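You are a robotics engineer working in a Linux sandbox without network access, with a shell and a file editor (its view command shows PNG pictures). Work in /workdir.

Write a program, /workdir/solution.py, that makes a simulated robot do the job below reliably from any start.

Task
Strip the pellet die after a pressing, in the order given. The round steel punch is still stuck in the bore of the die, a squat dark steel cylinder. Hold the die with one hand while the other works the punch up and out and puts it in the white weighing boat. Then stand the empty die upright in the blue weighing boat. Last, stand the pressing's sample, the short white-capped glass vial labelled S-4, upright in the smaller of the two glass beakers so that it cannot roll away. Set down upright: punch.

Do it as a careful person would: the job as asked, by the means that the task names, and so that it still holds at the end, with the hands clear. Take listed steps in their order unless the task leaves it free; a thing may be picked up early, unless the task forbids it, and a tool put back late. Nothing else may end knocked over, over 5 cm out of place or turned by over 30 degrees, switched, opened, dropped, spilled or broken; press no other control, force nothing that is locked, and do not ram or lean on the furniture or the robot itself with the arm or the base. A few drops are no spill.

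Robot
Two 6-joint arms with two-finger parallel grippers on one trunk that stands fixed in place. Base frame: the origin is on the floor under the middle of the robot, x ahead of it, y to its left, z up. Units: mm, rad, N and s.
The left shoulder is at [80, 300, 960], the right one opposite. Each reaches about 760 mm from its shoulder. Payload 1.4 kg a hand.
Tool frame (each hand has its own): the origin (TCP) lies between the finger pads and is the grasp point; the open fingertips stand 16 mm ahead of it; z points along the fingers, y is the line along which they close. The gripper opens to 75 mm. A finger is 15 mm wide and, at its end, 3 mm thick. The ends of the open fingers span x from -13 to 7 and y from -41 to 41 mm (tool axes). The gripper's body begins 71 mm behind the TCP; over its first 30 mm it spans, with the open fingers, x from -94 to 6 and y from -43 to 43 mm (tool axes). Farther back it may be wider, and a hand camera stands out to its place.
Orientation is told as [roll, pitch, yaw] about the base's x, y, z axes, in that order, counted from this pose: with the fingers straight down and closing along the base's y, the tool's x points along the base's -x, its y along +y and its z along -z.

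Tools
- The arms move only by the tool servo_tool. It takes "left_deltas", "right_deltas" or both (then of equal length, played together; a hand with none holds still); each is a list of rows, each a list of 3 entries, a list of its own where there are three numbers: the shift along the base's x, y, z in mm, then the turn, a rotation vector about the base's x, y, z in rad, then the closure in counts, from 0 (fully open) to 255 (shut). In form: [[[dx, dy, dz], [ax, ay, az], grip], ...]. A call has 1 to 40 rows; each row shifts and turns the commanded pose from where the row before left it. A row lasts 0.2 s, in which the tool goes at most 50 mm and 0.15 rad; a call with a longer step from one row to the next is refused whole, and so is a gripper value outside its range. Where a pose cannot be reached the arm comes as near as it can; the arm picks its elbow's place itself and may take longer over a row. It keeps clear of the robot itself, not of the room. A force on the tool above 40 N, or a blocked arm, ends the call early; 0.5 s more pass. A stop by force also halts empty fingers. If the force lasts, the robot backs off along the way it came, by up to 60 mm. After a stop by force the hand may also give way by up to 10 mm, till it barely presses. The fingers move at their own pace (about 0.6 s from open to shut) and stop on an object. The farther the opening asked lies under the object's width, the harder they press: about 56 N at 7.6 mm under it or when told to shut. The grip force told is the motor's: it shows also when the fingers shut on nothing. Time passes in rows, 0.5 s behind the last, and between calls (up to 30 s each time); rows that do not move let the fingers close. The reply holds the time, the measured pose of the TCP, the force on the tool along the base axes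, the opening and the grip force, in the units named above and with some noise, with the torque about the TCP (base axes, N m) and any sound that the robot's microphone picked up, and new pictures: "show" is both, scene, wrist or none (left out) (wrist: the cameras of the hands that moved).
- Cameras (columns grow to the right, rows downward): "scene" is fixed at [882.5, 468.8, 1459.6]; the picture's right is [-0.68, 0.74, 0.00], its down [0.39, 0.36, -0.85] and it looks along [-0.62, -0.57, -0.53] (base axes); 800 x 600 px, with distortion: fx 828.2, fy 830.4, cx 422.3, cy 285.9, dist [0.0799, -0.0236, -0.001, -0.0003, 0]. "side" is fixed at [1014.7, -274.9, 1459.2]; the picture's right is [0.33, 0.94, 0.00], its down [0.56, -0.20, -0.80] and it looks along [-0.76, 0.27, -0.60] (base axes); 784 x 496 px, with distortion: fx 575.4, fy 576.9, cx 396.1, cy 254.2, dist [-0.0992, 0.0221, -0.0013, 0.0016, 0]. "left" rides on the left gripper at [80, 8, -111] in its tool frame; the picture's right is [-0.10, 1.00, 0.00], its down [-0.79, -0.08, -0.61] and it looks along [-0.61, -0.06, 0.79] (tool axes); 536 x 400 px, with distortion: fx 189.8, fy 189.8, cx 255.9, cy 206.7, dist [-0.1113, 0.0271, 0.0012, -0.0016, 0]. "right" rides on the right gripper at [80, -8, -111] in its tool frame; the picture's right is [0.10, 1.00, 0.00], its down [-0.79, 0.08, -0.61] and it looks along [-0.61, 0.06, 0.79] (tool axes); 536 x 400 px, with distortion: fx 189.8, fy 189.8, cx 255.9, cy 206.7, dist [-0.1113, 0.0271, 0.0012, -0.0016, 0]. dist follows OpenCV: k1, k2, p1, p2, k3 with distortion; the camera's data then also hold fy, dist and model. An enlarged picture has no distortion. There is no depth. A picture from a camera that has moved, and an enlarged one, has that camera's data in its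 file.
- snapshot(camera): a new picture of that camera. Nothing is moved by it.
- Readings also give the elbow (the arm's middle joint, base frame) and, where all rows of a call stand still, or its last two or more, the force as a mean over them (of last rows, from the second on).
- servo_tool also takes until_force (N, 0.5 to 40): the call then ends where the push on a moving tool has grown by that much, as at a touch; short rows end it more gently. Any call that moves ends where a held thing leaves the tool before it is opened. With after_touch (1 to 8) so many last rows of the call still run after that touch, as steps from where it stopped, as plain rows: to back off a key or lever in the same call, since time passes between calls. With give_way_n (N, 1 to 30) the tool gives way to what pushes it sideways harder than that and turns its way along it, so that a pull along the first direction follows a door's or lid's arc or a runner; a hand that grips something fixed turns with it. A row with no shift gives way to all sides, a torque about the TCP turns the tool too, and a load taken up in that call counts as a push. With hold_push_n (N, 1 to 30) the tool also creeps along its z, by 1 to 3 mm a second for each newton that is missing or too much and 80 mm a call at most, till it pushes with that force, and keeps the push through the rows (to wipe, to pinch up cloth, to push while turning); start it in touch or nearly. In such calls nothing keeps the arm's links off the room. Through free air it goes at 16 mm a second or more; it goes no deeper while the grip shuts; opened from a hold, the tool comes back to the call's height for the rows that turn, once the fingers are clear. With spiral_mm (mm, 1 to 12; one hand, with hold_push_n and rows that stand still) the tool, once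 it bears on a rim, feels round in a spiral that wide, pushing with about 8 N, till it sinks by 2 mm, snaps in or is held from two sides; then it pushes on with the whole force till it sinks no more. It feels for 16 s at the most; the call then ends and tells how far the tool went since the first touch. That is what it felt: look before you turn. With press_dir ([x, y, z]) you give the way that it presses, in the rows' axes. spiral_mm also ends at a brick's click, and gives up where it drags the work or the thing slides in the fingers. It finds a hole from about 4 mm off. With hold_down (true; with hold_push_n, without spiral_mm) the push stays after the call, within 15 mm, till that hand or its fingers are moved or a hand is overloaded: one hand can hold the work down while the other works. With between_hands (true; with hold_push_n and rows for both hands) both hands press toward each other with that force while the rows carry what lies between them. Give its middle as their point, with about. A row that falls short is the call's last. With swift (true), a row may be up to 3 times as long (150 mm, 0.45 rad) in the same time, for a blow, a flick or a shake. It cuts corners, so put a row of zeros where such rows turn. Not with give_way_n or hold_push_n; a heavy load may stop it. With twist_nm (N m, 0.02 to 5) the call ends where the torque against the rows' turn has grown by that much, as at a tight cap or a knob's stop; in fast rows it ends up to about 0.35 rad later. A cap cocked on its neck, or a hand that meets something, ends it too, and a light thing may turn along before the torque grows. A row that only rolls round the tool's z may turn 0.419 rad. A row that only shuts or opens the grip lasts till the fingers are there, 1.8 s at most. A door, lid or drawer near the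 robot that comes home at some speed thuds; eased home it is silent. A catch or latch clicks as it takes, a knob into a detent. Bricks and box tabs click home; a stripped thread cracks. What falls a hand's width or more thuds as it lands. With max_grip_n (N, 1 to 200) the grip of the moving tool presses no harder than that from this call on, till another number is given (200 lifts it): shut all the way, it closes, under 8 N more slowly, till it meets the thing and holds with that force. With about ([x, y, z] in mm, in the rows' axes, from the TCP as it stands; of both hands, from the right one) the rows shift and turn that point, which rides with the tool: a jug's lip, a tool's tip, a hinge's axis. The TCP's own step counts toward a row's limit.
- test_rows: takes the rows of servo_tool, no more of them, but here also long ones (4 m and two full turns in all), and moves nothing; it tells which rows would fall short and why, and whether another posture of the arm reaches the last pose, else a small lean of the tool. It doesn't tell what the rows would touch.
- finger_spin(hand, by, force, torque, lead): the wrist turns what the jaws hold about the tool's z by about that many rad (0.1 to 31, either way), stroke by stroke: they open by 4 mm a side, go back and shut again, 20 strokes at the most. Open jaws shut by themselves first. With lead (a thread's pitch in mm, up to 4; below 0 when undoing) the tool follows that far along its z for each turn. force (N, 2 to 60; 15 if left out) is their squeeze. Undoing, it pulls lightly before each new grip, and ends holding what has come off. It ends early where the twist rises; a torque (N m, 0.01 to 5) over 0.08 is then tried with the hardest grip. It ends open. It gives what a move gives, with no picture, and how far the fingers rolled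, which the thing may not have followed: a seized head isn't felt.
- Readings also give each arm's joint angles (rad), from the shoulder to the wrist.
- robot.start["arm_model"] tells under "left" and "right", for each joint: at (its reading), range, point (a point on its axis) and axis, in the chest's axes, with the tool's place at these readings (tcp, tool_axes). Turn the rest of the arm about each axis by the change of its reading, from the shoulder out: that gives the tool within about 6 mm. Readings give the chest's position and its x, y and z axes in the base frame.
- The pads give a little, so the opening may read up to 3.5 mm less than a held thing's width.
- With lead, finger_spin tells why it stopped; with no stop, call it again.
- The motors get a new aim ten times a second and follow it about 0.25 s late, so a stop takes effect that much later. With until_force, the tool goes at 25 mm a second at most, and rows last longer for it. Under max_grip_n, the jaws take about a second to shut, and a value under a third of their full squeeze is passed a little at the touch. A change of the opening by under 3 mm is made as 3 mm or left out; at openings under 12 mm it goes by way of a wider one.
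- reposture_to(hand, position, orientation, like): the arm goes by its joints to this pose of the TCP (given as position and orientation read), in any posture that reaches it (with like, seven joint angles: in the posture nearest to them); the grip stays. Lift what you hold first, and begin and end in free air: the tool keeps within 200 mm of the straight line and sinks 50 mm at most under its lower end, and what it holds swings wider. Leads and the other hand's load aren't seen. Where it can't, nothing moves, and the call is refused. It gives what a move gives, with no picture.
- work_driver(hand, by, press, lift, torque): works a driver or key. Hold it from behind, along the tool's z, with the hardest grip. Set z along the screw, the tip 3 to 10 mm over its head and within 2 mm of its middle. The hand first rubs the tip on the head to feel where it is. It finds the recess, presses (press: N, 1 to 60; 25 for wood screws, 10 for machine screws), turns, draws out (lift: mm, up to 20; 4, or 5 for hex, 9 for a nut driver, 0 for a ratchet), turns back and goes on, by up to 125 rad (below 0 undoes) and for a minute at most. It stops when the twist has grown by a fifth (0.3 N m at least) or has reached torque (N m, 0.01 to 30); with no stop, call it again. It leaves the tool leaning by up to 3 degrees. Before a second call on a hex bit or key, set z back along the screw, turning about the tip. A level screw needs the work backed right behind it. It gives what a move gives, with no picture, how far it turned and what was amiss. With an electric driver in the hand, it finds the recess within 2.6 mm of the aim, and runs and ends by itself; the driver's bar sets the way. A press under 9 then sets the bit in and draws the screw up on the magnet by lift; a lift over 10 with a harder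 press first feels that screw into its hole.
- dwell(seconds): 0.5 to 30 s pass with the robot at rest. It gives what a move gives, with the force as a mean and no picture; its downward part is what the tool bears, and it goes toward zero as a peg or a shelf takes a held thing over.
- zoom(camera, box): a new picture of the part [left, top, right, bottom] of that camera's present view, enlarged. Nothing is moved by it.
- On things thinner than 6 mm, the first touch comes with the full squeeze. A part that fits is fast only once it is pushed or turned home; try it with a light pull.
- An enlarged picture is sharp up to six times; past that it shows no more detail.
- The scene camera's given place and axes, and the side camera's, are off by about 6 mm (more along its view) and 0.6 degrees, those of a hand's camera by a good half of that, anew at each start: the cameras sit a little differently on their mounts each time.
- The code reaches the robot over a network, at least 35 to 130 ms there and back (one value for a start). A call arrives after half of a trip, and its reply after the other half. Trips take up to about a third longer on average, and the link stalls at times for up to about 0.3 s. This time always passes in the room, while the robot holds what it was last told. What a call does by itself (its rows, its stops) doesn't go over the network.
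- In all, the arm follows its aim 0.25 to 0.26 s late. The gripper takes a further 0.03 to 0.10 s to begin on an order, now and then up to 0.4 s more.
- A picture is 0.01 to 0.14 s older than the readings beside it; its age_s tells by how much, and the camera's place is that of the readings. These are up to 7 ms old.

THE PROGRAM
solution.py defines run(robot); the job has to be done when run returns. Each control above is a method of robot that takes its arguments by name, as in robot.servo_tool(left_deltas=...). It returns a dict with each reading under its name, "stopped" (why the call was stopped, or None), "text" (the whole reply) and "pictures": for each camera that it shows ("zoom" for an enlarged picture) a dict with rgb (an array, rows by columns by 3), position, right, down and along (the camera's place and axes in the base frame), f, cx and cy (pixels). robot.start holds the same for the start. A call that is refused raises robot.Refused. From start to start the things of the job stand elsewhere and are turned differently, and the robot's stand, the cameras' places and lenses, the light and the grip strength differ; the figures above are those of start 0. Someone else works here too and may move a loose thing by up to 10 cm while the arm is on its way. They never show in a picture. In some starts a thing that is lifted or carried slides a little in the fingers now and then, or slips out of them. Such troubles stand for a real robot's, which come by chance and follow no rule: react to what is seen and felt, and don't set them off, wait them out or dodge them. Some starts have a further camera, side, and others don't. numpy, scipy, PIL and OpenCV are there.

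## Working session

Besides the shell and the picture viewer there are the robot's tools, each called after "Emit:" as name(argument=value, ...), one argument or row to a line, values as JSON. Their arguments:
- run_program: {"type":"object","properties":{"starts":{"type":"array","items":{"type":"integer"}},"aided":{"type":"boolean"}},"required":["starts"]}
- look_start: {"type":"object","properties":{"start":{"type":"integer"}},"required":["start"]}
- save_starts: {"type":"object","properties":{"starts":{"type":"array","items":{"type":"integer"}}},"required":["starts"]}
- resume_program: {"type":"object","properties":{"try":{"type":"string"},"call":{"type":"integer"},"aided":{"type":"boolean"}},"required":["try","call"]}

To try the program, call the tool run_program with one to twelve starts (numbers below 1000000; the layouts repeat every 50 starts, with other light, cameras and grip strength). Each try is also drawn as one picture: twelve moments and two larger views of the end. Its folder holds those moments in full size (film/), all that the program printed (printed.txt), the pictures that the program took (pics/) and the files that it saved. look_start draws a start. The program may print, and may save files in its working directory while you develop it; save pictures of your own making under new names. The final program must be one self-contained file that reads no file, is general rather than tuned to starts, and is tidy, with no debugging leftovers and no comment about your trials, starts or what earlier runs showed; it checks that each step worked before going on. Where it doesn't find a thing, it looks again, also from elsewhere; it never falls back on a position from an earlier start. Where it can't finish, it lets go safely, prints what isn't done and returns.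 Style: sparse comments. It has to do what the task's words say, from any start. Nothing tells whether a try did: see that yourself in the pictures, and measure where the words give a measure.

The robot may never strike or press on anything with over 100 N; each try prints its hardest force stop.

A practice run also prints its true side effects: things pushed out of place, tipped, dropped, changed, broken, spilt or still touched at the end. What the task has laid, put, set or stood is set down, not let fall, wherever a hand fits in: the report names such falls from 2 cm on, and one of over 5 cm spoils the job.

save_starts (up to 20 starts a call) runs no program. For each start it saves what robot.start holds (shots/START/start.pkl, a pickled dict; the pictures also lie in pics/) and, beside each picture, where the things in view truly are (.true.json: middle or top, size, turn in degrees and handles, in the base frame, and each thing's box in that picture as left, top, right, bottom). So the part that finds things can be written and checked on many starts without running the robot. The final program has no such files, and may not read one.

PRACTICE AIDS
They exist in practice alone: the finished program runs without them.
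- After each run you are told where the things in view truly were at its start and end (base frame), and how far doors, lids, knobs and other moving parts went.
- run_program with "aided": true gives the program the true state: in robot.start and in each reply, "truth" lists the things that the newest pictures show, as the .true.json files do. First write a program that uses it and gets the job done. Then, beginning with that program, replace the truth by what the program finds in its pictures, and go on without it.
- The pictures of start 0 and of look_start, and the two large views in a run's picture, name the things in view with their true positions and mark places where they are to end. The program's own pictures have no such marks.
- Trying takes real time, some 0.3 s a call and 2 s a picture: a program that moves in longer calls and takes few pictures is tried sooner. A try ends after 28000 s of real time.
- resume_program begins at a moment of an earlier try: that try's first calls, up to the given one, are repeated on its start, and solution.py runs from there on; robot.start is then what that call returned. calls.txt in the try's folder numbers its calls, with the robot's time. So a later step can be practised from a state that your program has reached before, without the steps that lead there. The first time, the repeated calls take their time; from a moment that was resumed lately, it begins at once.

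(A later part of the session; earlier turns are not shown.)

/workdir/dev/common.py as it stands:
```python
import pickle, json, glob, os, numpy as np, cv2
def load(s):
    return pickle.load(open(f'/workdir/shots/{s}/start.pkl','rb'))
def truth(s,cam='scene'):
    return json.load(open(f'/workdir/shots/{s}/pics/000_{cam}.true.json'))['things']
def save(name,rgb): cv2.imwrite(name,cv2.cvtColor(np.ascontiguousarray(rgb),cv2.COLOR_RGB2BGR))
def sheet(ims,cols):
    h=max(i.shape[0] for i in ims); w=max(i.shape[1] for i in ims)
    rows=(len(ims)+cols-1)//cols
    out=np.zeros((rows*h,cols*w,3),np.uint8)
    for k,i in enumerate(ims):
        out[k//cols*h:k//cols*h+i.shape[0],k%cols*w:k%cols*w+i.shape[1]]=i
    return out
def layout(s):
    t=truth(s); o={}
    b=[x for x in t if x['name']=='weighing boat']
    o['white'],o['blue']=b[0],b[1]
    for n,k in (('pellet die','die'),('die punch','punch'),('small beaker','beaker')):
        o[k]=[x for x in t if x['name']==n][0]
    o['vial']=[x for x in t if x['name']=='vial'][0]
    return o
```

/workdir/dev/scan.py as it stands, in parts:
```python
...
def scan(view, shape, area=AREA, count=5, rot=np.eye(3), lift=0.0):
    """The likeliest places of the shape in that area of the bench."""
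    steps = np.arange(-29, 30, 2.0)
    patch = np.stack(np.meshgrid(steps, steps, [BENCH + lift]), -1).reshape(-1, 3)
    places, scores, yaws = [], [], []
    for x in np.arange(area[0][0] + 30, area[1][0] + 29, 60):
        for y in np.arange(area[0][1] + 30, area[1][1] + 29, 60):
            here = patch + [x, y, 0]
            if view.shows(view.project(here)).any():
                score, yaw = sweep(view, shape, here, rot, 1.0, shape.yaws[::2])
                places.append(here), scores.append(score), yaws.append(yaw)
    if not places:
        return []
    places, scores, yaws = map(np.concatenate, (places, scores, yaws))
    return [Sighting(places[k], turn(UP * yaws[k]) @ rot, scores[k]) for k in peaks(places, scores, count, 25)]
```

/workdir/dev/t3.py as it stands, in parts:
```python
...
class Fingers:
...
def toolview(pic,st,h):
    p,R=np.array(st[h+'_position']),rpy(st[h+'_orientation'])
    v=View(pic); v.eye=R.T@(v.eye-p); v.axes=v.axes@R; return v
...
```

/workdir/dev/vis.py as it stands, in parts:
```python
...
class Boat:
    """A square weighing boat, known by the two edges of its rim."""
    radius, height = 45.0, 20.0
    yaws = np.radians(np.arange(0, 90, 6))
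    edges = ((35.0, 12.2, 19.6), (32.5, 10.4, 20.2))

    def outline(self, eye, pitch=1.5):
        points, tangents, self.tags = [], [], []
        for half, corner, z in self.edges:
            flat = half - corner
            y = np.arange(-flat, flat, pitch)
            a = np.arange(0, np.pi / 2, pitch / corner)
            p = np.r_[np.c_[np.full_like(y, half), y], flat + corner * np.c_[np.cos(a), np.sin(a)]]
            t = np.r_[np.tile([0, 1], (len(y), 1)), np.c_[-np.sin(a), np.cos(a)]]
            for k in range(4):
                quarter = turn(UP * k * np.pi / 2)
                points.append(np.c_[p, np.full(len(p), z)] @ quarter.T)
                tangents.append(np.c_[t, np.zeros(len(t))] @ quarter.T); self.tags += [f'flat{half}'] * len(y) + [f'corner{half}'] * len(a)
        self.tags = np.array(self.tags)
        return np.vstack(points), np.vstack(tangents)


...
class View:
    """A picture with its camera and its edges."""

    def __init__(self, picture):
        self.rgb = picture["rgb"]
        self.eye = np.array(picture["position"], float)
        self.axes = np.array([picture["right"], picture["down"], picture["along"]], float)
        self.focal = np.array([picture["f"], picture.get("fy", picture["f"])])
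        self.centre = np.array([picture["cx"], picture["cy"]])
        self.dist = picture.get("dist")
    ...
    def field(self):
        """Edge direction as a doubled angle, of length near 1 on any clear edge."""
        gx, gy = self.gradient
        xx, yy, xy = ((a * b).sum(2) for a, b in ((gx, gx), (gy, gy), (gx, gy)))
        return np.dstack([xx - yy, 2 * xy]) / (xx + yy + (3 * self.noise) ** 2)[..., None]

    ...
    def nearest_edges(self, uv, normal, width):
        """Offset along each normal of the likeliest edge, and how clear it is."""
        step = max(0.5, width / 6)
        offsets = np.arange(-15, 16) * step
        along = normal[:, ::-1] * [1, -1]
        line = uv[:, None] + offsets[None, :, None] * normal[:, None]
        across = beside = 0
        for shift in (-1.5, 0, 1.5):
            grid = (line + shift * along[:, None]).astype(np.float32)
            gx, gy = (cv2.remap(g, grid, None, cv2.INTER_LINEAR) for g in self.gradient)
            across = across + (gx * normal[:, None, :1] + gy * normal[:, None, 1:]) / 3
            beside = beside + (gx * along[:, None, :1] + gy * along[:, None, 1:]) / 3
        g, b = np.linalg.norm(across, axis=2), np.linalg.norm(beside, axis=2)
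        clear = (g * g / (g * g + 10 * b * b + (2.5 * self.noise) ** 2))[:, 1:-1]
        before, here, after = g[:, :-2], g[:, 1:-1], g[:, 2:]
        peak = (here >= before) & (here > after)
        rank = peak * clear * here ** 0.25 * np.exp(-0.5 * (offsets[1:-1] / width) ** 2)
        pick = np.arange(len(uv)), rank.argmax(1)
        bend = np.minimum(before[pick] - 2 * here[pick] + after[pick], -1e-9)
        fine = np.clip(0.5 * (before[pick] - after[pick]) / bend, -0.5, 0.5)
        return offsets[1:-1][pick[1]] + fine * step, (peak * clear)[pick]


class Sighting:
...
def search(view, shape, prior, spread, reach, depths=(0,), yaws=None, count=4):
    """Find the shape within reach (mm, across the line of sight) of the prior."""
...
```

View /workdir/dev/a.png

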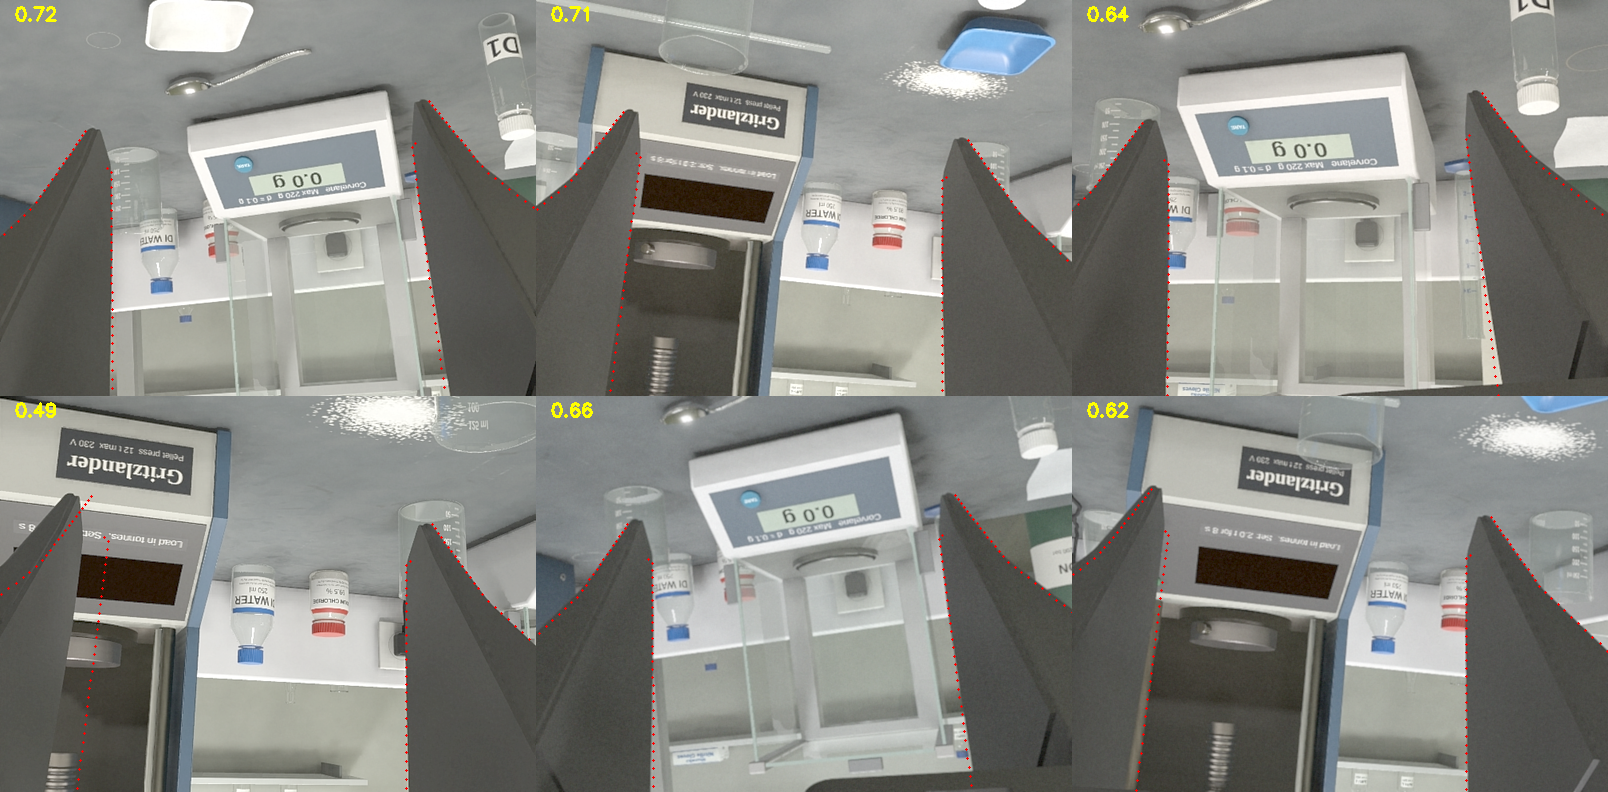

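```bash
cd /workdir/dev; cat > t4.py <<'E'
from t3 import *
E=[[(5,37.5,16),(-7,37.5,16),(-27,37.5,-9.5),(-47,37.5,-35)],[(5,40.5,16),(5.5,42.5,1),(6,44.5,-14),(6.5,49.7,-28),(7,55,-42)],[(5,38,16),(5,40,16)]]
views=[]
for s in (1,3,11,17):
    for e in pickle.load(open(f'../runs/005_start{s}/log.pkl','rb')):
        if e['tag']=='fingers': views.append(toolview(e['pic'],e['st'],e['cam']))
F=Fingers(E)
res={}
for v in views:
    r=search(v,F,Sighting([0,0,0],np.eye(3)),[5,5,5,.003,.003,.003],9,np.arange(-12,13,3)); print(r.pos,round(r.score,2),r.dbg[6][:3]*10)
    uv,n,off,cl,tags,px,_=r.dbg
    for t in set(tags):
        m=(tags==t)&(cl>.5)&(abs(off)<4)
        if m.sum()>1: 
            o=off[m]/px*int(t[2:]); k=len(o)//2; res.setdefault(t[:2],[]).append((o[:k].mean(),o[k:].mean()))
for t in sorted(res): print(t,np.median(res[t],0).round(2)*10,len(res[t]))
O=[]
for s in range(40):
    d=load(s)
    for h in SIDE:
        v=toolview(d['pictures'][h],d,h)
        r=search(v,F,Sighting([0,0,0],np.eye(3)),[5,5,5,.003,.003,.003],9,np.arange(-12,13,3)); O.append(np.r_[r.pos,r.score,v.axes@r.pos])
O=np.array(O); print(np.percentile(O[:,3],[0,10,50])*100); g=O[O[:,3]>.45]; print(len(g),g.mean(0),np.median(g,0),g.std(0),g.min(0),g.max(0))
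E
python t4.py
```

```text
[ 2.5  0.5 -3.7] 0.74 [1.5 1.  3.5]
[ 1.2  1.3 -5.1] 0.73 [1.6 1.  3.5]
[ 3.2 -2.1 -1. ] 0.67 [1.5 1.  3.7]
[  7.8  -1.3 -11.8] 0.71 [1.4 1.  3.4]
[-0.6 -0.1  3.2] 0.67 [1.7 1.  3.9]
[ 4.4 -2.2 -2.9] 0.73 [1.5 1.  3.5]
[ 2.9  1.6 -4.2] 0.76 [1.4 1.  3.5]
[ 1.3 -3.5 -1.8] 0.7 [1.5 1.  3.8]
00 [0.4 0.1] 16
01 [-0.2 -0.1] 16
02 [-3.1 -6.1] 15
10 [1.7 0.8] 16
11 [ 0.1 -1.2] 16
12 [-4.3 -4.4] 15
13 [-1.8 -1.5] 3
[53.4 63.8 70.8]
80 [ 2.3 -0.9 -1.3  0.7 -0.9 -1.  -2.4] [ 2.4 -0.6 -1.5  0.7 -0.5 -1.2 -2.6] [2.8 2.3 3.6 0.1 2.2 1.9 4.1] [ -4.7  -8.3 -11.1   0.5  -8.2  -4.7 -13.9] [9.1 4.  7.3 0.8 3.8 4.2 7.5]
```

```bash
cd /workdir/dev; sed -i 's/^E=.*/E=[[(5.5,38.05,16.3),(-6.5,38.05,16.3),(-26.5,38.05,-9.2)],[(5.5,41,16.3),(6.5,45.1,-13.7),(7,50.8,-27.7)],[(5.5,38.5,16.3),(5.5,40.6,16.3)]]/' t4.py; cat >> t4.py <<'E'
for s in (1,3,11,17): print(O[2*s,:3],O[2*s+1,:3])
E
python t4.py
```

```text
[ 1.   0.5 -2. ] 0.89 [1.4 0.9 3.4]
[-0.4  1.4 -3.4] 0.86 [1.5 1.  3.7]
[ 1.7 -2.2  0.8] 0.82 [1.5 1.  3.7]
[  6.3  -1.2 -10.2] 0.85 [1.4 1.  3.4]
[-2.4 -0.2  4.9] 0.84 [1.5 1.  3.8]
[ 2.7 -2.1 -1.3] 0.84 [1.5 1.  3.8]
[ 1.3  1.5 -2.5] 0.89 [1.4 1.  3.6]
[-0.3 -3.4 -0.1] 0.88 [1.4 1.  3.7]
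00 [-0.2 -0.4] 16
01 [-0.4 -0. ] 16
10 [ 1.  -0.3] 16
11 [-2.3 -1. ] 15
[49.4 65.9 80. ]
80 [ 0.3 -0.9  0.5  0.8 -0.9 -0.6  0.2] [ 0.4 -0.6  0.2  0.8 -0.6 -0.7 -0.2] [2.9 2.3 3.7 0.1 2.3 2.  4.2] [ -6.7  -8.3  -9.7   0.5  -8.3  -4.2 -11.7] [ 7.4  4.   9.4  0.9  4.   4.8 10.2]
[ 1.5  0.2 -1.7] [-0.6  0.8 -2.8]
[ 2.1 -2.4  0.7] [ 6.5 -1.7 -9.7]
[-1.8 -0.8  5.4] [ 2.5 -2.1 -0.4]
[ 2.2  0.8 -2.6] [ 0.2 -3.6  0.2]
```

```bash
cd /workdir/dev; cat > main.py <<'E'
"""Strips a pellet die: punch to the white boat, die to the blue boat, sample vial to the small beaker."""
from collections import namedtuple
from functools import cached_property

import cv2
import numpy as np
from scipy.spatial.transform import Rotation

BENCH = 860.0
AREA = np.array([[270.0, -520.0], [770.0, 520.0]])
UP = np.array([0.0, 0.0, 1.0])

Pose = namedtuple("Pose", "pos rot")
Sighting = namedtuple("Sighting", "pos rot score", defaults=(np.eye(3), 0.0))


class Setback(Exception):
    """A step went wrong and has to be begun again."""


def turn(vector):
    return Rotation.from_rotvec(vector).as_matrix()


def turn_of(matrix):
    return Rotation.from_matrix(matrix).as_rotvec()


def unit(v):
    return v / np.maximum(np.linalg.norm(v, axis=-1, keepdims=True), 1e-9)


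def apart(a, b):
    return float(np.hypot(a[0] - b[0], a[1] - b[1]))


def tilt(rot):
    return float(np.degrees(np.arccos(np.clip(rot[2, 2], -1, 1))))


def on_bench(pos, height=0.0):
    return np.array([pos[0], pos[1], BENCH + height])


# Shapes: outline(eye) gives the visible edges as points and tangents, from the middle of the base.

class Lathe:
    """A thing of revolution; profile and rings are (radius, height) pairs."""
    yaws = np.zeros(1)

    def __init__(self, profile, rings, opaque_from=0.0):
        self.profile, self.rings, self.opaque_from = np.array(profile, float), rings, opaque_from
        self.radius, self.height = self.profile.max(0)

    def outline(self, eye, pitch=1.5):
        bearing, distance = np.arctan2(eye[1], eye[0]), np.hypot(eye[0], eye[1])
        points, tangents = [], []
        for r, z in self.rings:
            a = bearing + np.linspace(0, 2 * np.pi, int(2 * np.pi * r / pitch), endpoint=False)
            points.append(np.c_[r * np.cos(a), r * np.sin(a), np.full_like(a, z)])
            tangents.append(np.c_[-np.sin(a), np.cos(a), 0 * a])
        for (r0, z0), (r1, z1) in zip(self.profile, self.profile[1:]):
            if z1 - z0 < 3:
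                continue
            slope = (r1 - r0) / (z1 - z0)
            grazing = (r0 + slope * (eye[2] - z0)) / max(distance, 1e-6)
            if abs(grazing) > 0.95:
                continue
            z = np.arange(z0 + pitch / 2, z1, pitch * 0.7)
            r = r0 + slope * (z - z0)
            for a in bearing + np.array([1, -1]) * np.arccos(grazing):
                points.append(np.c_[r * np.cos(a), r * np.sin(a), z])
                tangents.append(np.tile([slope * np.cos(a), slope * np.sin(a), 1], (len(z), 1)))
        points, tangents = np.vstack(points), np.vstack(tangents)
        rays = points[:, None] + np.arange(1.0, 70.0, 1.5)[None, :, None] * unit(eye - points)[:, None]
        wall = np.interp(rays[..., 2], self.profile[:, 1], self.profile[:, 0], left=0, right=0)
        hidden = ((np.hypot(rays[..., 0], rays[..., 1]) < wall - 0.15) & (rays[..., 2] > self.opaque_from)).any(1)
        return points[~hidden], tangents[~hidden]


class Boat:
    """A square weighing boat, known by the two edges of its rim."""
    radius, height = 44.0, 20.0
    yaws = np.radians(np.arange(0, 90, 6))

    def outline(self, eye, pitch=1.5):
        points, tangents = [], []
        for half, corner, z in ((35.0, 12.2, 19.6), (32.5, 10.4, 20.2)):
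            flat = half - corner
            y, a = np.arange(-flat, flat, pitch), np.arange(0, np.pi / 2, pitch / corner)
            p = np.r_[np.c_[np.full_like(y, half), y], flat + corner * np.c_[np.cos(a), np.sin(a)]]
            t = np.r_[np.tile([0, 1], (len(y), 1)), np.c_[-np.sin(a), np.cos(a)]]
            for k in range(4):
                quarter = turn(UP * k * np.pi / 2)
                points.append(np.c_[p, np.full(len(p), z)] @ quarter.T)
                tangents.append(np.c_[t, np.zeros(len(t))] @ quarter.T)
        return np.vstack(points), np.vstack(tangents)


class OpenFingers:
    """The wide open fingers as the hand's camera sees them, in the tool frame."""
    yaws = np.zeros(1)
    corners = np.array([(7, 50.8, -27.7), (6.5, 45.1, -13.7), (5.5, 41, 16.3), (5.5, 38.05, 16.3),
                        (-6.5, 38.05, 16.3), (-26.5, 38.05, -9.2)])

    def outline(self, eye, pitch=1.0):
        points, tangents = [], []
        for line in (self.corners, self.corners * [1, -1, 1]):
            for a, b in zip(line, line[1:]):
                steps = np.arange(pitch / 2, np.linalg.norm(b - a), pitch)[:, None]
                points.append(a + steps * unit(b - a))
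                tangents.append(np.tile(unit(b - a), (len(steps), 1)))
        return np.vstack(points), np.vstack(tangents)


def loaded_die(rise):
    """The die with the punch drawn that far out of it."""
    head = [(14.2, 43.81), (14.2, 50.8 + rise), (17, 50.81 + rise), (17, 58 + rise), (16, 59 + rise)]
    return Lathe(list(DIE.profile) + head, DIE.rings + [(17, 50.81 + rise), (16.8, 58.4 + rise)])


DIE = Lathe([(26, 0), (26, 39.7), (20, 43.8)], [(26, 0), (26, 39.7), (20, 43.8)])
PUNCH = Lathe([(14.2, 0), (14.2, 42.8), (17, 42.81), (17, 50), (16, 51)], [(14.2, 0), (17, 42.81), (16.8, 50.4)])
VIAL = Lathe([(13.5, 1), (13.5, 43), (10, 47), (10, 51), (12.1, 51.01), (12.1, 62), (11, 63)],
             [(13.1, 0.6), (12, 51.01), (11.9, 62.5)], opaque_from=51)
BEAKER = Lathe([(27.05, 1), (27.05, 72), (28, 75.5)], [(26.4, 1.0), (28, 75.5)], opaque_from=99)
BOAT = Boat()
PUNCH_SEAT = 8.0


# Finding shapes in pictures.

class View:
    """A picture with its camera and its edges."""

    def __init__(self, picture):
        self.rgb = picture["rgb"]
        self.eye = np.array(picture["position"], float)
        self.axes = np.array([picture["right"], picture["down"], picture["along"]], float)
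        self.focal = np.array([picture["f"], picture.get("fy", picture["f"])])
        self.centre = np.array([picture["cx"], picture["cy"]]) - 0.5
        self.dist = picture.get("dist")
        self.size = np.array(self.rgb.shape[1::-1])
        self.blurred = {}

    def project(self, points):
        q = (points - self.eye) @ self.axes.T
        xy = q[..., :2] / np.maximum(q[..., 2:], 1.0)
        if self.dist is not None:
            k1, k2, p1, p2, _ = self.dist
            x, y = np.clip(xy[..., 0], -3, 3), np.clip(xy[..., 1], -3, 3)
            r2 = x * x + y * y
            gain = 1 + k1 * np.minimum(r2, 3) + k2 * np.minimum(r2, 3) ** 2
            xy = np.stack([x * gain + 2 * p1 * x * y + p2 * (r2 + 2 * x * x),
                           y * gain + 2 * p2 * x * y + p1 * (r2 + 2 * y * y)], -1)
        return xy * self.focal + self.centre

    def scale(self, point):
        return self.focal[0] / max((point - self.eye) @ self.axes[2], 20.0)

    def shows(self, uv, margin=3):
        return ((uv >= margin) & (uv < self.size - 1 - margin)).all(-1)

    def box(self, point, radius):
        height = np.clip(radius * self.focal[0] / np.linalg.norm(point - self.eye), self.size[1] / 12, self.size[1] / 2 - 1)
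        half = height * self.size / self.size[1]
        centre = np.clip(self.project(point), half, self.size - half)
        return [int(round(v)) for v in np.r_[centre - half, centre + half]]

    def colours(self, points):
        uv = np.clip(self.project(points), 0, self.size - 1).astype(int)
        return self.rgb[uv[:, 1], uv[:, 0]].astype(float)

    @cached_property
    def gradient(self):
        image = cv2.GaussianBlur(np.log(self.rgb.astype(np.float32) + 40), (0, 0), 0.9)
        return [cv2.Sobel(image, cv2.CV_32F, 1 - k, k, scale=1 / 8) for k in (0, 1)]

    @cached_property
    def noise(self):
        gx, gy = self.gradient
        return float(np.sqrt(np.percentile((gx * gx + gy * gy).sum(2), 35))) + 5e-4

    def field(self, blur):
        """Edge direction as a doubled angle, of length near 1 on any clear edge."""
        if not self.blurred:
            gx, gy = self.gradient
            xx, yy, xy = ((a * b).sum(2) for a, b in ((gx, gx), (gy, gy), (gx, gy)))
            self.blurred[0] = np.dstack([xx - yy, 2 * xy]) / (xx + yy + (3 * self.noise) ** 2)[..., None]
        blur = round(max(0.7, blur), 1)
        if blur not in self.blurred:
            self.blurred[blur] = cv2.GaussianBlur(self.blurred[0], (0, 0), blur)
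        return self.blurred[blur]

    def trace(self, points, tangents):
        uv = self.project(points)
        t = unit(self.project(points + 0.1 * tangents) - uv)
        return uv, np.stack([-t[..., 1], t[..., 0]], -1)

    def nearest_edges(self, uv, normal, width):
        """Offset along each normal of the likeliest edge, and how clear it is."""
        step = max(0.5, width / 6)
        offsets = np.arange(-15, 16) * step
        along = normal[:, ::-1] * [1, -1]
        line = uv[:, None] + offsets[None, :, None] * normal[:, None]
        across = beside = 0
        for shift in (-1.5, 0, 1.5):
            grid = (line + shift * along[:, None]).astype(np.float32)
            gx, gy = (cv2.remap(g, grid, None, cv2.INTER_LINEAR) for g in self.gradient)
            across = across + (gx * normal[:, None, :1] + gy * normal[:, None, 1:]) / 3
            beside = beside + (gx * along[:, None, :1] + gy * along[:, None, 1:]) / 3
        g, b = np.linalg.norm(across, axis=2), np.linalg.norm(beside, axis=2)
        clear = (g * g / (g * g + 10 * b * b + (2.5 * self.noise) ** 2))[:, 1:-1]
        before, here, after = g[:, :-2], g[:, 1:-1], g[:, 2:]
        peak = (here >= before) & (here > after)
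        rank = peak * clear * here ** 0.25 * np.exp(-0.5 * (offsets[1:-1] / width) ** 2)
        pick = np.arange(len(uv)), rank.argmax(1)
        bend = np.minimum(before[pick] - 2 * here[pick] + after[pick], -1e-9)
        fine = np.clip(0.5 * (before[pick] - after[pick]) / bend, -0.5, 0.5)
        return offsets[1:-1][pick[1]] + fine * step, (peak * clear)[pick]


def refine(view, shape, seed, prior, spread, start=2.5):
    """Fit the outline to the picture's edges; spread holds the prior's six deviations."""
    pos, rot = seed.pos, seed.rot
    px = view.scale(pos)
    stiffness = np.diag(1 / np.square(spread))
    last = max(0.9, 0.35 * px)
    for width in np.r_[np.geomspace(max(start * px, 1.5 * last), last, 7), last, last]:
        local, tangents = shape.outline(rot.T @ (view.eye - pos))
        arm = local @ rot.T
        uv, normal = view.trace(pos + arm, tangents @ rot.T)
        seen = view.shows(uv)
        if seen.sum() < 20:
            return Sighting(pos, rot)
        arm, uv, normal = arm[seen], uv[seen], normal[seen]
        offset, clear = view.nearest_edges(uv, normal, width)
        slope = np.stack([((view.project(pos + arm + 0.1 * e) - uv) * normal).sum(1) * 10 for e in np.eye(3)], 1)
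        jacobian = np.c_[slope, np.cross(arm, slope)]
        lag = np.r_[prior.pos - pos, turn_of(prior.rot @ rot.T)]
        step = np.zeros(6)
        for _ in range(4):
            weight = clear / (1 + ((offset - jacobian @ step) / (0.7 * width)) ** 2) ** 2
            weighted = jacobian.T * weight * 0.3 / width ** 2
            step = np.linalg.solve(weighted @ jacobian + stiffness, weighted @ offset + stiffness @ lag)
        pos, rot = pos + step[:3], turn(step[3:]) @ rot
    fits = clear * np.exp(-0.5 * ((offset - jacobian @ step) / last) ** 2)
    return Sighting(pos, rot, fits.sum() / max(len(fits), 0.75 * len(local)))


def sweep(view, shape, places, rots, blur):
    """The outline's match at places that lie close together, and the best of the rotations at each."""
    middle = places.mean(0)
    field = view.field(blur * view.scale(middle))
    spots = view.project(places) - view.project(middle)
    scores = []
    for rot in rots:
        local, tangents = shape.outline(rot.T @ (view.eye - middle), pitch=3.5)
        uv, n = view.trace(middle + local @ rot.T, tangents @ rot.T)
        found = cv2.remap(field, (spots[:, None] + uv).astype(np.float32), None, cv2.INTER_LINEAR)
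        doubled = np.c_[n[:, 0] ** 2 - n[:, 1] ** 2, 2 * n[:, 0] * n[:, 1]]
        scores.append(found.reshape(len(places), -1) @ doubled.ravel().astype(np.float32) / len(uv))
    return np.max(scores, 0), np.argmax(scores, 0)


def likeliest(view, shape, patches, rots, blur, count, spacing):
    scores, best_rot = map(np.concatenate, zip(*(sweep(view, shape, p, rots, blur) for p in patches)))
    places, order, found = np.vstack(patches), np.argsort(-scores)[:6000], []
    while len(order) and len(found) < count:
        k = order[0]
        found.append(Sighting(places[k], rots[best_rot[k]], scores[k]))
        order = order[np.linalg.norm(places[order] - places[k], axis=1) > spacing]
    return found


def search(view, shape, prior, spread, reach, depths=(0,), rots=None):
    """The best fit within reach of the prior, across the line of sight."""
    ray = unit(prior.pos - view.eye)
    side = unit(np.cross(ray, view.axes[1]))
    steps = np.arange(-reach, reach + 0.1, 1.5)
    a, b = (m.reshape(-1, 1) for m in np.meshgrid(steps, steps))
    sheets = [prior.pos + a * side + b * np.cross(ray, side) + depth * ray for depth in depths]
    rots = rots or [prior.rot @ turn(UP * yaw) for yaw in shape.yaws]
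    fits = [refine(view, shape, seed, Pose(prior.pos, seed.rot), spread)
            for seed in likeliest(view, shape, sheets, rots, 0.8, 4, 5)]
    return max(fits, key=lambda s: s.score)


def scan(view, shape, area, rots, height, count):
    """The likeliest places of the shape in that area of the bench."""
    cell = 2 * int(np.clip(np.linalg.norm(on_bench(area.mean(0)) - view.eye) / 28, 10, 30))
    steps = np.arange(1, cell, 2.0)
    patch = np.stack(np.meshgrid(steps, steps, [BENCH + height]), -1).reshape(-1, 3)
    patches = [patch + [x, y, 0] for x in np.arange(*area[:, 0], cell) for y in np.arange(*area[:, 1], cell)]
    patches = [p for p in patches if view.shows(view.project(p.mean(0) + UP * shape.height / 2))]
    return likeliest(view, shape, patches, rots, 1.0, count, 25) if patches else []


def blueness(view, boat):
    rim = BOAT.outline(None)[0] * [0.985, 0.985, 1]
    red, _, blue = view.colours(boat.pos + rim @ boat.rot.T).T
    return float(np.median((blue - red) / (blue + red + 1)))


# The arms. Joints: swing, shoulder, elbow, wrist pitch, wrist yaw, roll.

UPPER, FORE, LINK, CRANK = 264.0, 252.25, 74.0, 0.2402
WRIST = np.array([-44.0, 0.0, -166.3])
FINGERTIP = np.array([-0.5, 0.0, 16.0])
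LOW = np.array([-2.5, -1.536, CRANK + 0.2, -1.536, -1.536, -2.059])
HIGH = np.array([2.5, 2.059, 3.054, 1.536, 1.536, 2.059])
PLAY = np.array([0.004, 0.008, 0.007, 0.007, 0.005, 0.005])
STIFFNESS = np.array([80.0, 80.0, 80.0, 10.0, 10.0, 10.0])
DOWN = np.diag([-1.0, 1.0, -1.0])
OPEN = 75.0
HEADINGS = np.arange(-130, 131, 5)


def attitude(heading, lean):
    """Fingers leaning from the vertical toward the heading, both in degrees, and closing level."""
    return turn(UP * np.radians(heading)) @ turn([0, -np.radians(lean), 0]) @ DOWN


def forward(rot):
    return unit(np.cross(rot[:, 1], UP))


def shifted(pose, back=0.0, up=0.0):
    return Pose(pose.pos - back * forward(pose.rot) + up * UP, pose.rot)


def between(a, b, step):
    spin = turn_of(b.rot @ a.rot.T)
    count = int(max(np.linalg.norm(b.pos - a.pos), 330 * np.linalg.norm(spin)) / step) + 1
    return [Pose(a.pos + t * (b.pos - a.pos), turn(t * spin) @ a.rot) for t in np.linspace(0, 1, count + 1)[1:]]


def joints_for(side, pose):
    x, y, h = pose.pos + pose.rot @ WRIST - [60, 300 * side, 960]
    swing = np.arctan2(y, x)
    local = turn(-UP * swing) @ pose.rot
    z = local[:, 2]
    pitch = np.arctan2(z[0], z[2]) % (2 * np.pi)
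    r, h = np.hypot(x, y) - 20 - LINK * np.sin(pitch), h - LINK * np.cos(pitch)
    bend = np.arccos(np.clip((r * r + h * h - UPPER ** 2 - FORE ** 2) / (2 * UPPER * FORE), -1, 1))
    shoulder = np.arctan2(r, h) - np.arctan2(FORE * np.sin(bend), UPPER + FORE * np.cos(bend))
    level = np.array([np.cos(pitch), 0, -np.sin(pitch)])
    roll = np.arctan2(np.cross(level, local[:, 0]) @ z, level @ local[:, 0])
    return np.array([swing, shoulder, bend + CRANK, pitch - shoulder - bend - CRANK, np.arcsin(np.clip(z[1], -1, 1)), roll])


def pose_for(side, q):
    angles = np.array([q[1], q[1] + q[2] - CRANK, q[1] + q[2] + q[3]])
    lengths = np.array([UPPER, FORE, LINK])
    swing = turn(UP * q[0])
    rot = swing @ turn([0, angles[2], 0]) @ turn([-q[4], 0, 0]) @ turn(UP * q[5])
    wrist = swing @ [20 + lengths @ np.sin(angles), 0, lengths @ np.cos(angles)] + [60, 300 * side, 960]
    return Pose(wrist - rot @ WRIST, rot)


def jacobian_for(side, q):
    here = pose_for(side, q)
    nudged = [pose_for(side, q + 1e-5 * e) for e in np.eye(6)]
    return np.array([np.r_[p.pos - here.pos, turn_of(p.rot @ here.rot.T)] for p in nudged]).T / 1e-5


def hand_spheres(opening):
    """The hand as spheres (x, y, z, radius) in the tool frame."""
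    spheres = [(80, 0, -111, 20), (55, 0, -115, 7), (35, 0, -118, 7), (15, 0, -121, 7), (-44, 0, -185, 42)]
    spheres += [(-44, 0, z, 32) for z in (-105, -130, -155)]
    spheres += [(x, y, -78, 10) for x in (-84, -64, -44, -24, -4) for y in (-35, -18, 0, 18, 35)]
    for z, edge, thickness in ((15, -7, 3), (10, -11, 3.6), (4, -16, 4.5), (-4, -22, 5.7), (-14, -30, 7), (-24, -38, 11),
                               (-35, -47, 15), (-46, -64, 19), (-60, -92, 22)):
        r = thickness / 2
        spheres += [(x, s * (opening / 2 + r), z, r) for x in np.linspace(edge + r, 6 - r, 5) for s in (1, -1)]
    return np.array(spheres, float)


def placed(spheres, pose):
    return np.c_[pose.pos + spheres[:, :3] @ pose.rot.T, spheres[:, 3]]


def clearance(spheres, things):
    gaps = [99.0]
    for thing in things:
        beside = np.hypot(*(spheres[:, :2] - thing.pos[:2]).T) - thing.shape.radius
        above = spheres[:, 2] - thing.pos[2] - thing.shape.height
        gap = np.where((beside > 0) & (above > 0), np.hypot(beside, above), np.maximum(beside, above))
        gaps.append((gap - spheres[:, 3]).min())
    return min(gaps)


def gap_between(a, b):
    return (np.linalg.norm(a[:, None, :3] - b[None, :, :3], axis=2) - a[:, None, 3] - b[None, :, 3]).min()


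class Hand:
    """One arm. Its readings are off by joint errors that are learnt from what its camera sees."""

    def __init__(self, name, start):
        self.name, self.side = name, 1 if name == "left" else -1
        self.error = np.zeros(6)
        self.doubt = np.diag(np.square([0.015, 0.015, 0.015, 0.04, 0.04, 0.04]))
        self.slack = np.zeros(6)
        self.opening, self.load = OPEN, 0.0
        self.held = self.hold = None
        self.note(start)
        self.aim = self.looked_from = self.read
        self.lens = start["pictures"][name]
        self.mount = np.zeros(3)
        view, (pos, rot) = View(self.lens), self.pose
        self.eye, self.eye_axes = rot.T @ (view.eye - pos), view.axes @ rot
        self.home = Pose(np.array([340.0, 330.0 * self.side, BENCH + 200]), attitude(0, 40))

    def note(self, reading):
        rot = Rotation.from_euler("xyz", reading[self.name + "_orientation"]).as_matrix() @ DOWN
        self.read = joints_for(self.side, Pose(np.array(reading[self.name + "_position"]), rot))
        self.width = reading[self.name + "_width"]

    @property
    def pose(self):
        return pose_for(self.side, self.read + self.error)

    @property
    def bias(self):
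        """What the aim leads the joints by, apart from play and load."""
        return self.aim - self.read - PLAY * self.slack - self.load * self.give(self.read)

    def give(self, joints):
        """How far the joints yield to each newton of downward force."""
        return jacobian_for(self.side, joints)[2] / 1000 / STIFFNESS

    def bearing(self, bias):
        """The downward force on the hand, from how far the joints lag."""
        give = self.give(self.read)
        return self.load + give @ (self.bias - bias) / (give @ give)

    def ease(self, pose):
        """1 well within the joints' ranges, 0 at their ends."""
        q = joints_for(self.side, pose) - self.error
        return min(1.0, (np.minimum(q - LOW, HIGH - q) / [0.3, 0.3, 0.5, 0.3, 0.3, 0.3]).min())

    def rows(self, waypoints=(), step=30.0, load=None, bias=None):
        """Servo rows through the waypoints that make up for the joints' play and for the load."""
        bias = self.bias if bias is None else bias
        path = [self.pose]
        for pose in waypoints:
            path += between(path[-1], pose, step)
        joints = [joints_for(self.side, pose) - self.error for pose in path]
        loads = np.linspace(self.load, self.load if load is None else load, len(path))
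        closure = int(round(255 * (1 - self.opening / OPEN)))
        rows = []
        for before, q, self.load in zip(joints, joints[1:], loads[1:]):
            travel = np.sign(q - before) * np.maximum(np.abs(q - before) - 0.001, 0)
            self.slack = np.clip(self.slack + travel / 0.0015, -1, 1)
            aim = np.clip(q + bias + PLAY * self.slack + self.load * self.give(q), LOW, HIGH)
            old, new = pose_for(self.side, self.aim), pose_for(self.side, aim)
            shift, spin = new.pos - old.pos, turn_of(new.rot @ old.rot.T)
            count = int(max(np.linalg.norm(shift) / 49, np.linalg.norm(spin) / 0.147)) + 1
            rows += [[(shift / count).tolist(), (spin / count).tolist(), closure]] * count
            self.aim = aim
        return rows or [[[0, 0, 0], [0, 0, 0], closure]]

    def view(self, picture=None):
        view = View(picture or self.lens)
        if picture:
            rot = view.axes.T @ self.eye_axes
            self.read = joints_for(self.side, Pose(view.eye - rot @ self.eye, rot))
        pos, rot = self.pose
        view.eye, view.axes = pos + rot @ (self.eye + self.mount), self.eye_axes @ rot.T
        return view

    def learn(self, seen, place):
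        """Correct the joint errors so that what was seen stands upright near that place; returns where it stands."""
        moved = min(np.linalg.norm(self.read - self.looked_from), 1.0)
        self.looked_from = self.read
        self.doubt = self.doubt + np.diag(np.square(np.array([1, 1, 1, 3, 3, 3]) * (0.001 + 0.005 * moved)))
        old = self.pose
        j = jacobian_for(self.side, self.read + self.error)
        effect = np.r_[j[:3] + np.cross(j[3:].T, seen.pos - old.pos).T, j[3:5]]
        miss = np.r_[place - seen.pos, np.cross(seen.rot[:, 2], UP)[:2]]
        trust = 12.0 if apart(place, seen.pos) < 35 else 300.0
        noise = np.diag(np.square([trust, trust, 0.7, 0.012, 0.012]))
        gain = self.doubt @ effect.T @ np.linalg.inv(effect @ self.doubt @ effect.T + noise)
        self.error = self.error + gain @ miss
        self.doubt = self.doubt - gain @ effect @ self.doubt
        new = self.pose
        return new.pos + new.rot @ old.rot.T @ (seen.pos - old.pos)

    def take(self, thing, where):
        pos, rot = self.pose
        self.held, self.hold = thing, Pose(rot.T @ (where.pos - pos), rot.T @ where.rot)

    @property
    def cargo(self):
        pos, rot = self.pose
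        return Pose(pos + rot @ self.hold.pos, rot @ self.hold.rot)

    def standing(self, base, heading):
        """The hand's pose with its cargo upright at that place."""
        level = Rotation.align_vectors([UP], [self.cargo.rot[:, 2]])[0].as_matrix() @ self.pose.rot
        x, y, _ = forward(level)
        rot = turn(UP * (np.radians(heading) - np.arctan2(y, x))) @ level
        return Pose(base - rot @ self.hold.pos, rot)

    def spheres(self):
        spheres = hand_spheres(self.width)
        if self.held:
            r, height = self.held.shape.radius, self.held.shape.height
            rims = [(r * np.cos(a), r * np.sin(a), z, 0) for a in np.arange(8) * np.pi / 4 for z in (0, height)]
            spheres = np.r_[spheres, placed(np.array(rims), self.hold)]
        return spheres


# The things of the job.

class Thing:
    def __init__(self, name, shape, least_score, blue=None, floor=0.0):
        self.name, self.shape, self.least_score, self.blue, self.floor = name, shape, least_score, blue, floor
        self.pos = None

    def fits(self, view, seen):
        return seen.score >= self.least_score and (self.blue is None or (blueness(view, seen) > 0.22) == self.blue)


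class Grip(namedtuple("Grip", "height past width force leans")):
    """The fingertips' height and reach past the thing's axis, its width there, the squeeze and the leans that suit."""

    def pose(self, base, heading, lean):
        rot = attitude(heading, lean)
        return Pose(base + self.height * UP + self.past * forward(rot) - rot @ FINGERTIP, rot)

    @property
    def opening(self):
        return min(self.width + 22, OPEN)


HOLD_DIE = Grip(26, 3, 52, 200, (57,))
PULL_PUNCH = Grip(53.5, 5, 34, 200, (63,))
LIFT_DIE = Grip(31, 8, 52, 200, range(30, 60, 5))
LIFT_PUNCH = Grip(42, 6, 34, 200, range(30, 65, 5))
LIFT_VIAL = Grip(55, 2, 24, 20, range(20, 50, 2))

FIXED_SPREAD = np.array([8, 8, 8, 0.01, 0.01, 0.02])
HAND_SPREAD = np.array([15, 15, 15, 0.06, 0.06, 0.1])
HELD_SPREAD = np.array([4, 4, 6, 0.15, 0.15, 0.1])


class Job:
    def __init__(self, robot):
        self.robot = robot
        self.hands = self.left, self.right = Hand("left", robot.start), Hand("right", robot.start)
        self.fixed = {name: robot.start["pictures"][name] for name in ("scene", "side") if name in robot.start["pictures"]}
        self.die = Thing("die", loaded_die(0), 0.42)
        self.punch = Thing("punch", PUNCH, 0.42)
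        self.vial = Thing("vial", VIAL, 0.42)
        self.white = Thing("white boat", BOAT, 0.42, blue=False, floor=1.5)
        self.blue = Thing("blue boat", BOAT, 0.42, blue=True, floor=1.5)
        self.beaker = Thing("small beaker", BEAKER, 0.42, floor=3.0)
        self.things = [self.blue, self.white, self.die, self.beaker, self.vial, self.punch]

    # Moving

    def play(self, rows, **options):
        length = max(map(len, rows.values()))
        rows = {hand: own + hand.rows() * (length - len(own)) for hand, own in rows.items()}
        for k in range(0, length, 40):
            reply = self.robot.servo_tool(**{hand.name + "_deltas": own[k:k + 40] for hand, own in rows.items()}, **options)
            for hand in self.hands:
                hand.note(reply)
            lost = [hand for hand in self.hands if hand.held and hand.width < 12]
            if reply["stopped"] or lost:
                for hand in rows:
                    hand.aim, hand.load = hand.read, 0.0
                names = [hand.held.name for hand in lost]
                for hand in lost:
                    hand.held = None
                raise Setback(f"the {names[0]} left the fingers" if lost else f"the arm stopped: {reply['stopped']}")

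    def move(self, paths, step=30.0, within=None):
        """Follow the paths, then correct until each hand is within that many mm of its last pose."""
        for _ in range(6):
            self.play({hand: hand.rows(path, step) for hand, path in paths.items()})
            paths = {hand: path[-1:] for hand, path in paths.items() if within and (
                np.linalg.norm(hand.pose.pos - path[-1].pos) > within
                or np.linalg.norm(turn_of(hand.pose.rot @ path[-1].rot.T)) > 0.015 * within)}
            if not paths:
                break

    def grip(self, hand, opening, force=200):
        hand.opening = opening
        self.play({hand: hand.rows()}, max_grip_n=force)

    def obstacles(self, *but):
        held = [hand.held for hand in self.hands]
        return [thing for thing in self.things if thing.pos is not None and thing not in held and thing not in but]

    def route(self, hand, goal, margin):
        """A way to the goal that passes just high enough over what stands between."""
        path = [hand.pose] + between(hand.pose, goal, 20)
        spheres, lifts = hand.spheres(), []
        for pose in path:
            x, y, z, r = placed(spheres, pose).T
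            floor = np.full_like(z, BENCH)
            for thing in self.obstacles():
                over = np.hypot(x - thing.pos[0], y - thing.pos[1]) < thing.shape.radius + r + margin
                floor[over] = np.maximum(floor[over], thing.pos[2] + thing.shape.height)
            lifts.append(max(0.0, (floor + 0.7 * margin + r - z).max()))
        heights = np.array([pose.pos[2] for pose in path]) + lifts
        heights = [max(heights[k], (heights - 1000 * (np.array(lifts) == 0))[max(k - 1, 0):k + 2].max()) for k in range(len(path))]
        return [Pose(np.r_[pose.pos[:2], z], pose.rot) for pose, z in zip(path, heights)] + [goal]

    def park(self, *hands):
        self.move({hand: self.route(hand, hand.home, 35) for hand in hands}, 40)

    # Looking

    def blank(self, camera):
        return camera.view() if isinstance(camera, Hand) else View(self.fixed[camera])

    def picture(self, camera, point=None, radius=None):
        name = camera.name if isinstance(camera, Hand) else camera
        if point is None:
            picture = self.robot.snapshot(camera=name)["pictures"][name]
        else:
            picture = self.robot.zoom(camera=name, box=self.blank(camera).box(point, radius))["pictures"]["zoom"]
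        return camera.view(picture) if isinstance(camera, Hand) else View(picture)

    def calibrate(self, hand):
        """Find where the hand's camera sits by its view of the open fingers."""
        for lean in (40, 25, 55, 15):
            self.move({hand: [Pose(hand.home.pos, attitude(0, lean))]})
            view = self.picture(hand, hand.pose.pos, 50)
            seen = search(view, OpenFingers(), hand.pose, [5, 5, 5, 0.003, 0.003, 0.003], 10, np.arange(-15, 16, 3))
            if seen.score > 0.68:
                hand.mount = hand.pose.rot.T @ (hand.pose.pos - seen.pos)
                return
        raise Setback(f"the {hand.name} camera doesn't show the fingers")

    def inspect(self, camera, thing, guess, reach):
        """A close look for the thing near a guess; None if it isn't there."""
        middle = guess.pos + guess.rot[:, 2] * thing.shape.height / 2
        blank = self.blank(camera)
        if not blank.shows(blank.project(middle)):
            return None
        view = self.picture(camera, middle, 45 + reach)
        if isinstance(camera, Hand):
            seen = search(view, thing.shape, guess, HAND_SPREAD, reach, np.linspace(-0.6, 0.6, 5) * reach)
        else:
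            seen = search(view, thing.shape, guess, FIXED_SPREAD, reach)
        return seen if thing.fits(view, seen) else None

    def hunt(self, camera, thing, area):
        rots = [turn(UP * yaw) for yaw in thing.shape.yaws[::2]]
        guesses = scan(self.picture(camera), thing.shape, area, rots, 0, 4)
        found = [self.inspect(camera, thing, guess, 12) for guess in guesses]
        return max(filter(None, found), key=lambda s: s.score, default=None)

    def locate(self, thing, cameras=None):
        """Find the thing on the bench, first where it was last seen, then round there, then anywhere."""
        cameras = cameras or [*self.fixed, *self.hands]
        searches = [lambda camera: self.hunt(camera, thing, AREA)]
        if thing.pos is not None:
            searches[:0] = [lambda camera: camera in self.fixed and self.inspect(camera, thing, Sighting(thing.pos), 25),
                            lambda camera: self.hunt(camera, thing, thing.pos[:2] + [[-140], [140]])]
        for find in searches:
            for camera in cameras:
                seen = find(camera)
                if seen:
                    thing.pos = on_bench(seen.pos)
                    return True
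        return False

    def survey(self, *things):
        for thing in things:
            if not self.locate(thing):
                raise Setback(f"the {thing.name} isn't to be seen")

    def sight(self, hand, thing, place, reach):
        """Where this hand's camera puts the standing thing; None if it isn't near that place."""
        seen = self.inspect(hand, thing, Sighting(place), reach)
        if seen is None or tilt(seen.rot) > 10:
            return None
        return np.r_[hand.learn(seen, place)[:2], place[2]]

    def check_hold(self, hand):
        """Measure anew how the cargo sits in the fingers."""
        cargo, shape = hand.cargo, hand.held.shape
        view = self.picture(hand, cargo.pos + cargo.rot[:, 2] * shape.height / 2, 48)
        swings = [turn(hand.pose.rot[:, 1] * a) @ cargo.rot for a in (0, -0.12, 0.12)]
        seen = search(view, shape, cargo, HELD_SPREAD, 12, (0,), swings)
        if seen.score > 0.35:
            hand.take(hand.held, seen)

    # Choosing poses

    def rating(self, hand, poses, opening, obstacles):
        """At most 1; above 0 where all the poses are in reach and clear of the obstacles."""
        ease = min(hand.ease(pose) for pose in poses)
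        if ease <= 0:
            return ease - 1
        gap = clearance(placed(hand_spheres(opening), poses[0]), obstacles)
        wrist = joints_for(hand.side, poses[0])[4:]
        return min(ease, gap / 25) - 0.03 * np.abs(wrist).sum()

    def stations(self, grasp):
        """The grasp, and the poses from which the hand looks on its way there, in their order."""
        top = grasp.pos[2] - BENCH
        lean = np.clip((180 - tilt(grasp.rot) - 25) / 30, 0.4, 1)
        return [shifted(grasp, 60 * lean, 120 - top), shifted(grasp, 25 * lean, max(30, 80 - top)), shifted(grasp, 4, 10), grasp]

    def pick_rating(self, hand, thing, grip, heading, lean):
        poses = self.stations(grip.pose(thing.pos, heading, lean))[::-1]
        return self.rating(hand, poses, grip.opening, self.obstacles(thing, *self.around(thing)))

    def around(self, thing):
        return [other for other in (self.white, self.blue, self.beaker) if other.pos is not None and apart(other.pos, thing.pos) < 25]

    def place_rating(self, hand, vessel, thing, pose):
        poses = [pose, shifted(pose, 0, vessel.shape.height + 10)]
        return self.rating(hand, poses, 2 * thing.shape.radius + 8, self.obstacles(vessel, thing))

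    def plan_transfer(self, thing, vessel, grip):
        options = []
        for hand in self.hands:
            for lean in grip.leans:
                pick, heading = max((self.pick_rating(hand, thing, grip, h, lean), h) for h in HEADINGS[::2])
                place = max(self.place_rating(hand, vessel, thing, grip.pose(vessel.pos, h, lean)) for h in HEADINGS[::2])
                options.append((min(pick, place, 0.75) + 0.02 * (pick + place) - 0.012 * (lean - grip.leans[0]), hand.name, heading, lean))
        rating, name, heading, lean = max(options)
        return getattr(self, name), heading, lean, rating

    def plan_pull(self, base):
        """Headings at which the two hands fit round the die."""
        choices = []
        for hand, grip, rise in ((self.right, HOLD_DIE, 0), (self.left, PULL_PUNCH, 50)):
            options = []
            for heading in HEADINGS[HEADINGS * hand.side <= 0]:
                grasp = grip.pose(base, heading, grip.leans[0])
                poses = [shifted(grasp, 10), grasp, shifted(grasp, 0, rise), self.stations(grasp)[0]]
                rating = self.rating(hand, poses, grip.opening, self.obstacles(self.die))
                if rating > 0:
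                    opening = grip.opening if hand is self.right else grip.width
                    options.append((rating, heading, placed(hand_spheres(opening), grasp)))
            choices.append(options)
        pairs = [(min(a, b, gap_between(s, t) / 6) + 0.002 * (h - k), h, k)
                 for a, h, s in choices[0] for b, k, t in choices[1] if 130 <= h - k <= 180]
        return max(pairs, default=(-1, 0, 0))

    # Handling

    def approach(self, hand, thing, grip, heading, lean, place, stages):
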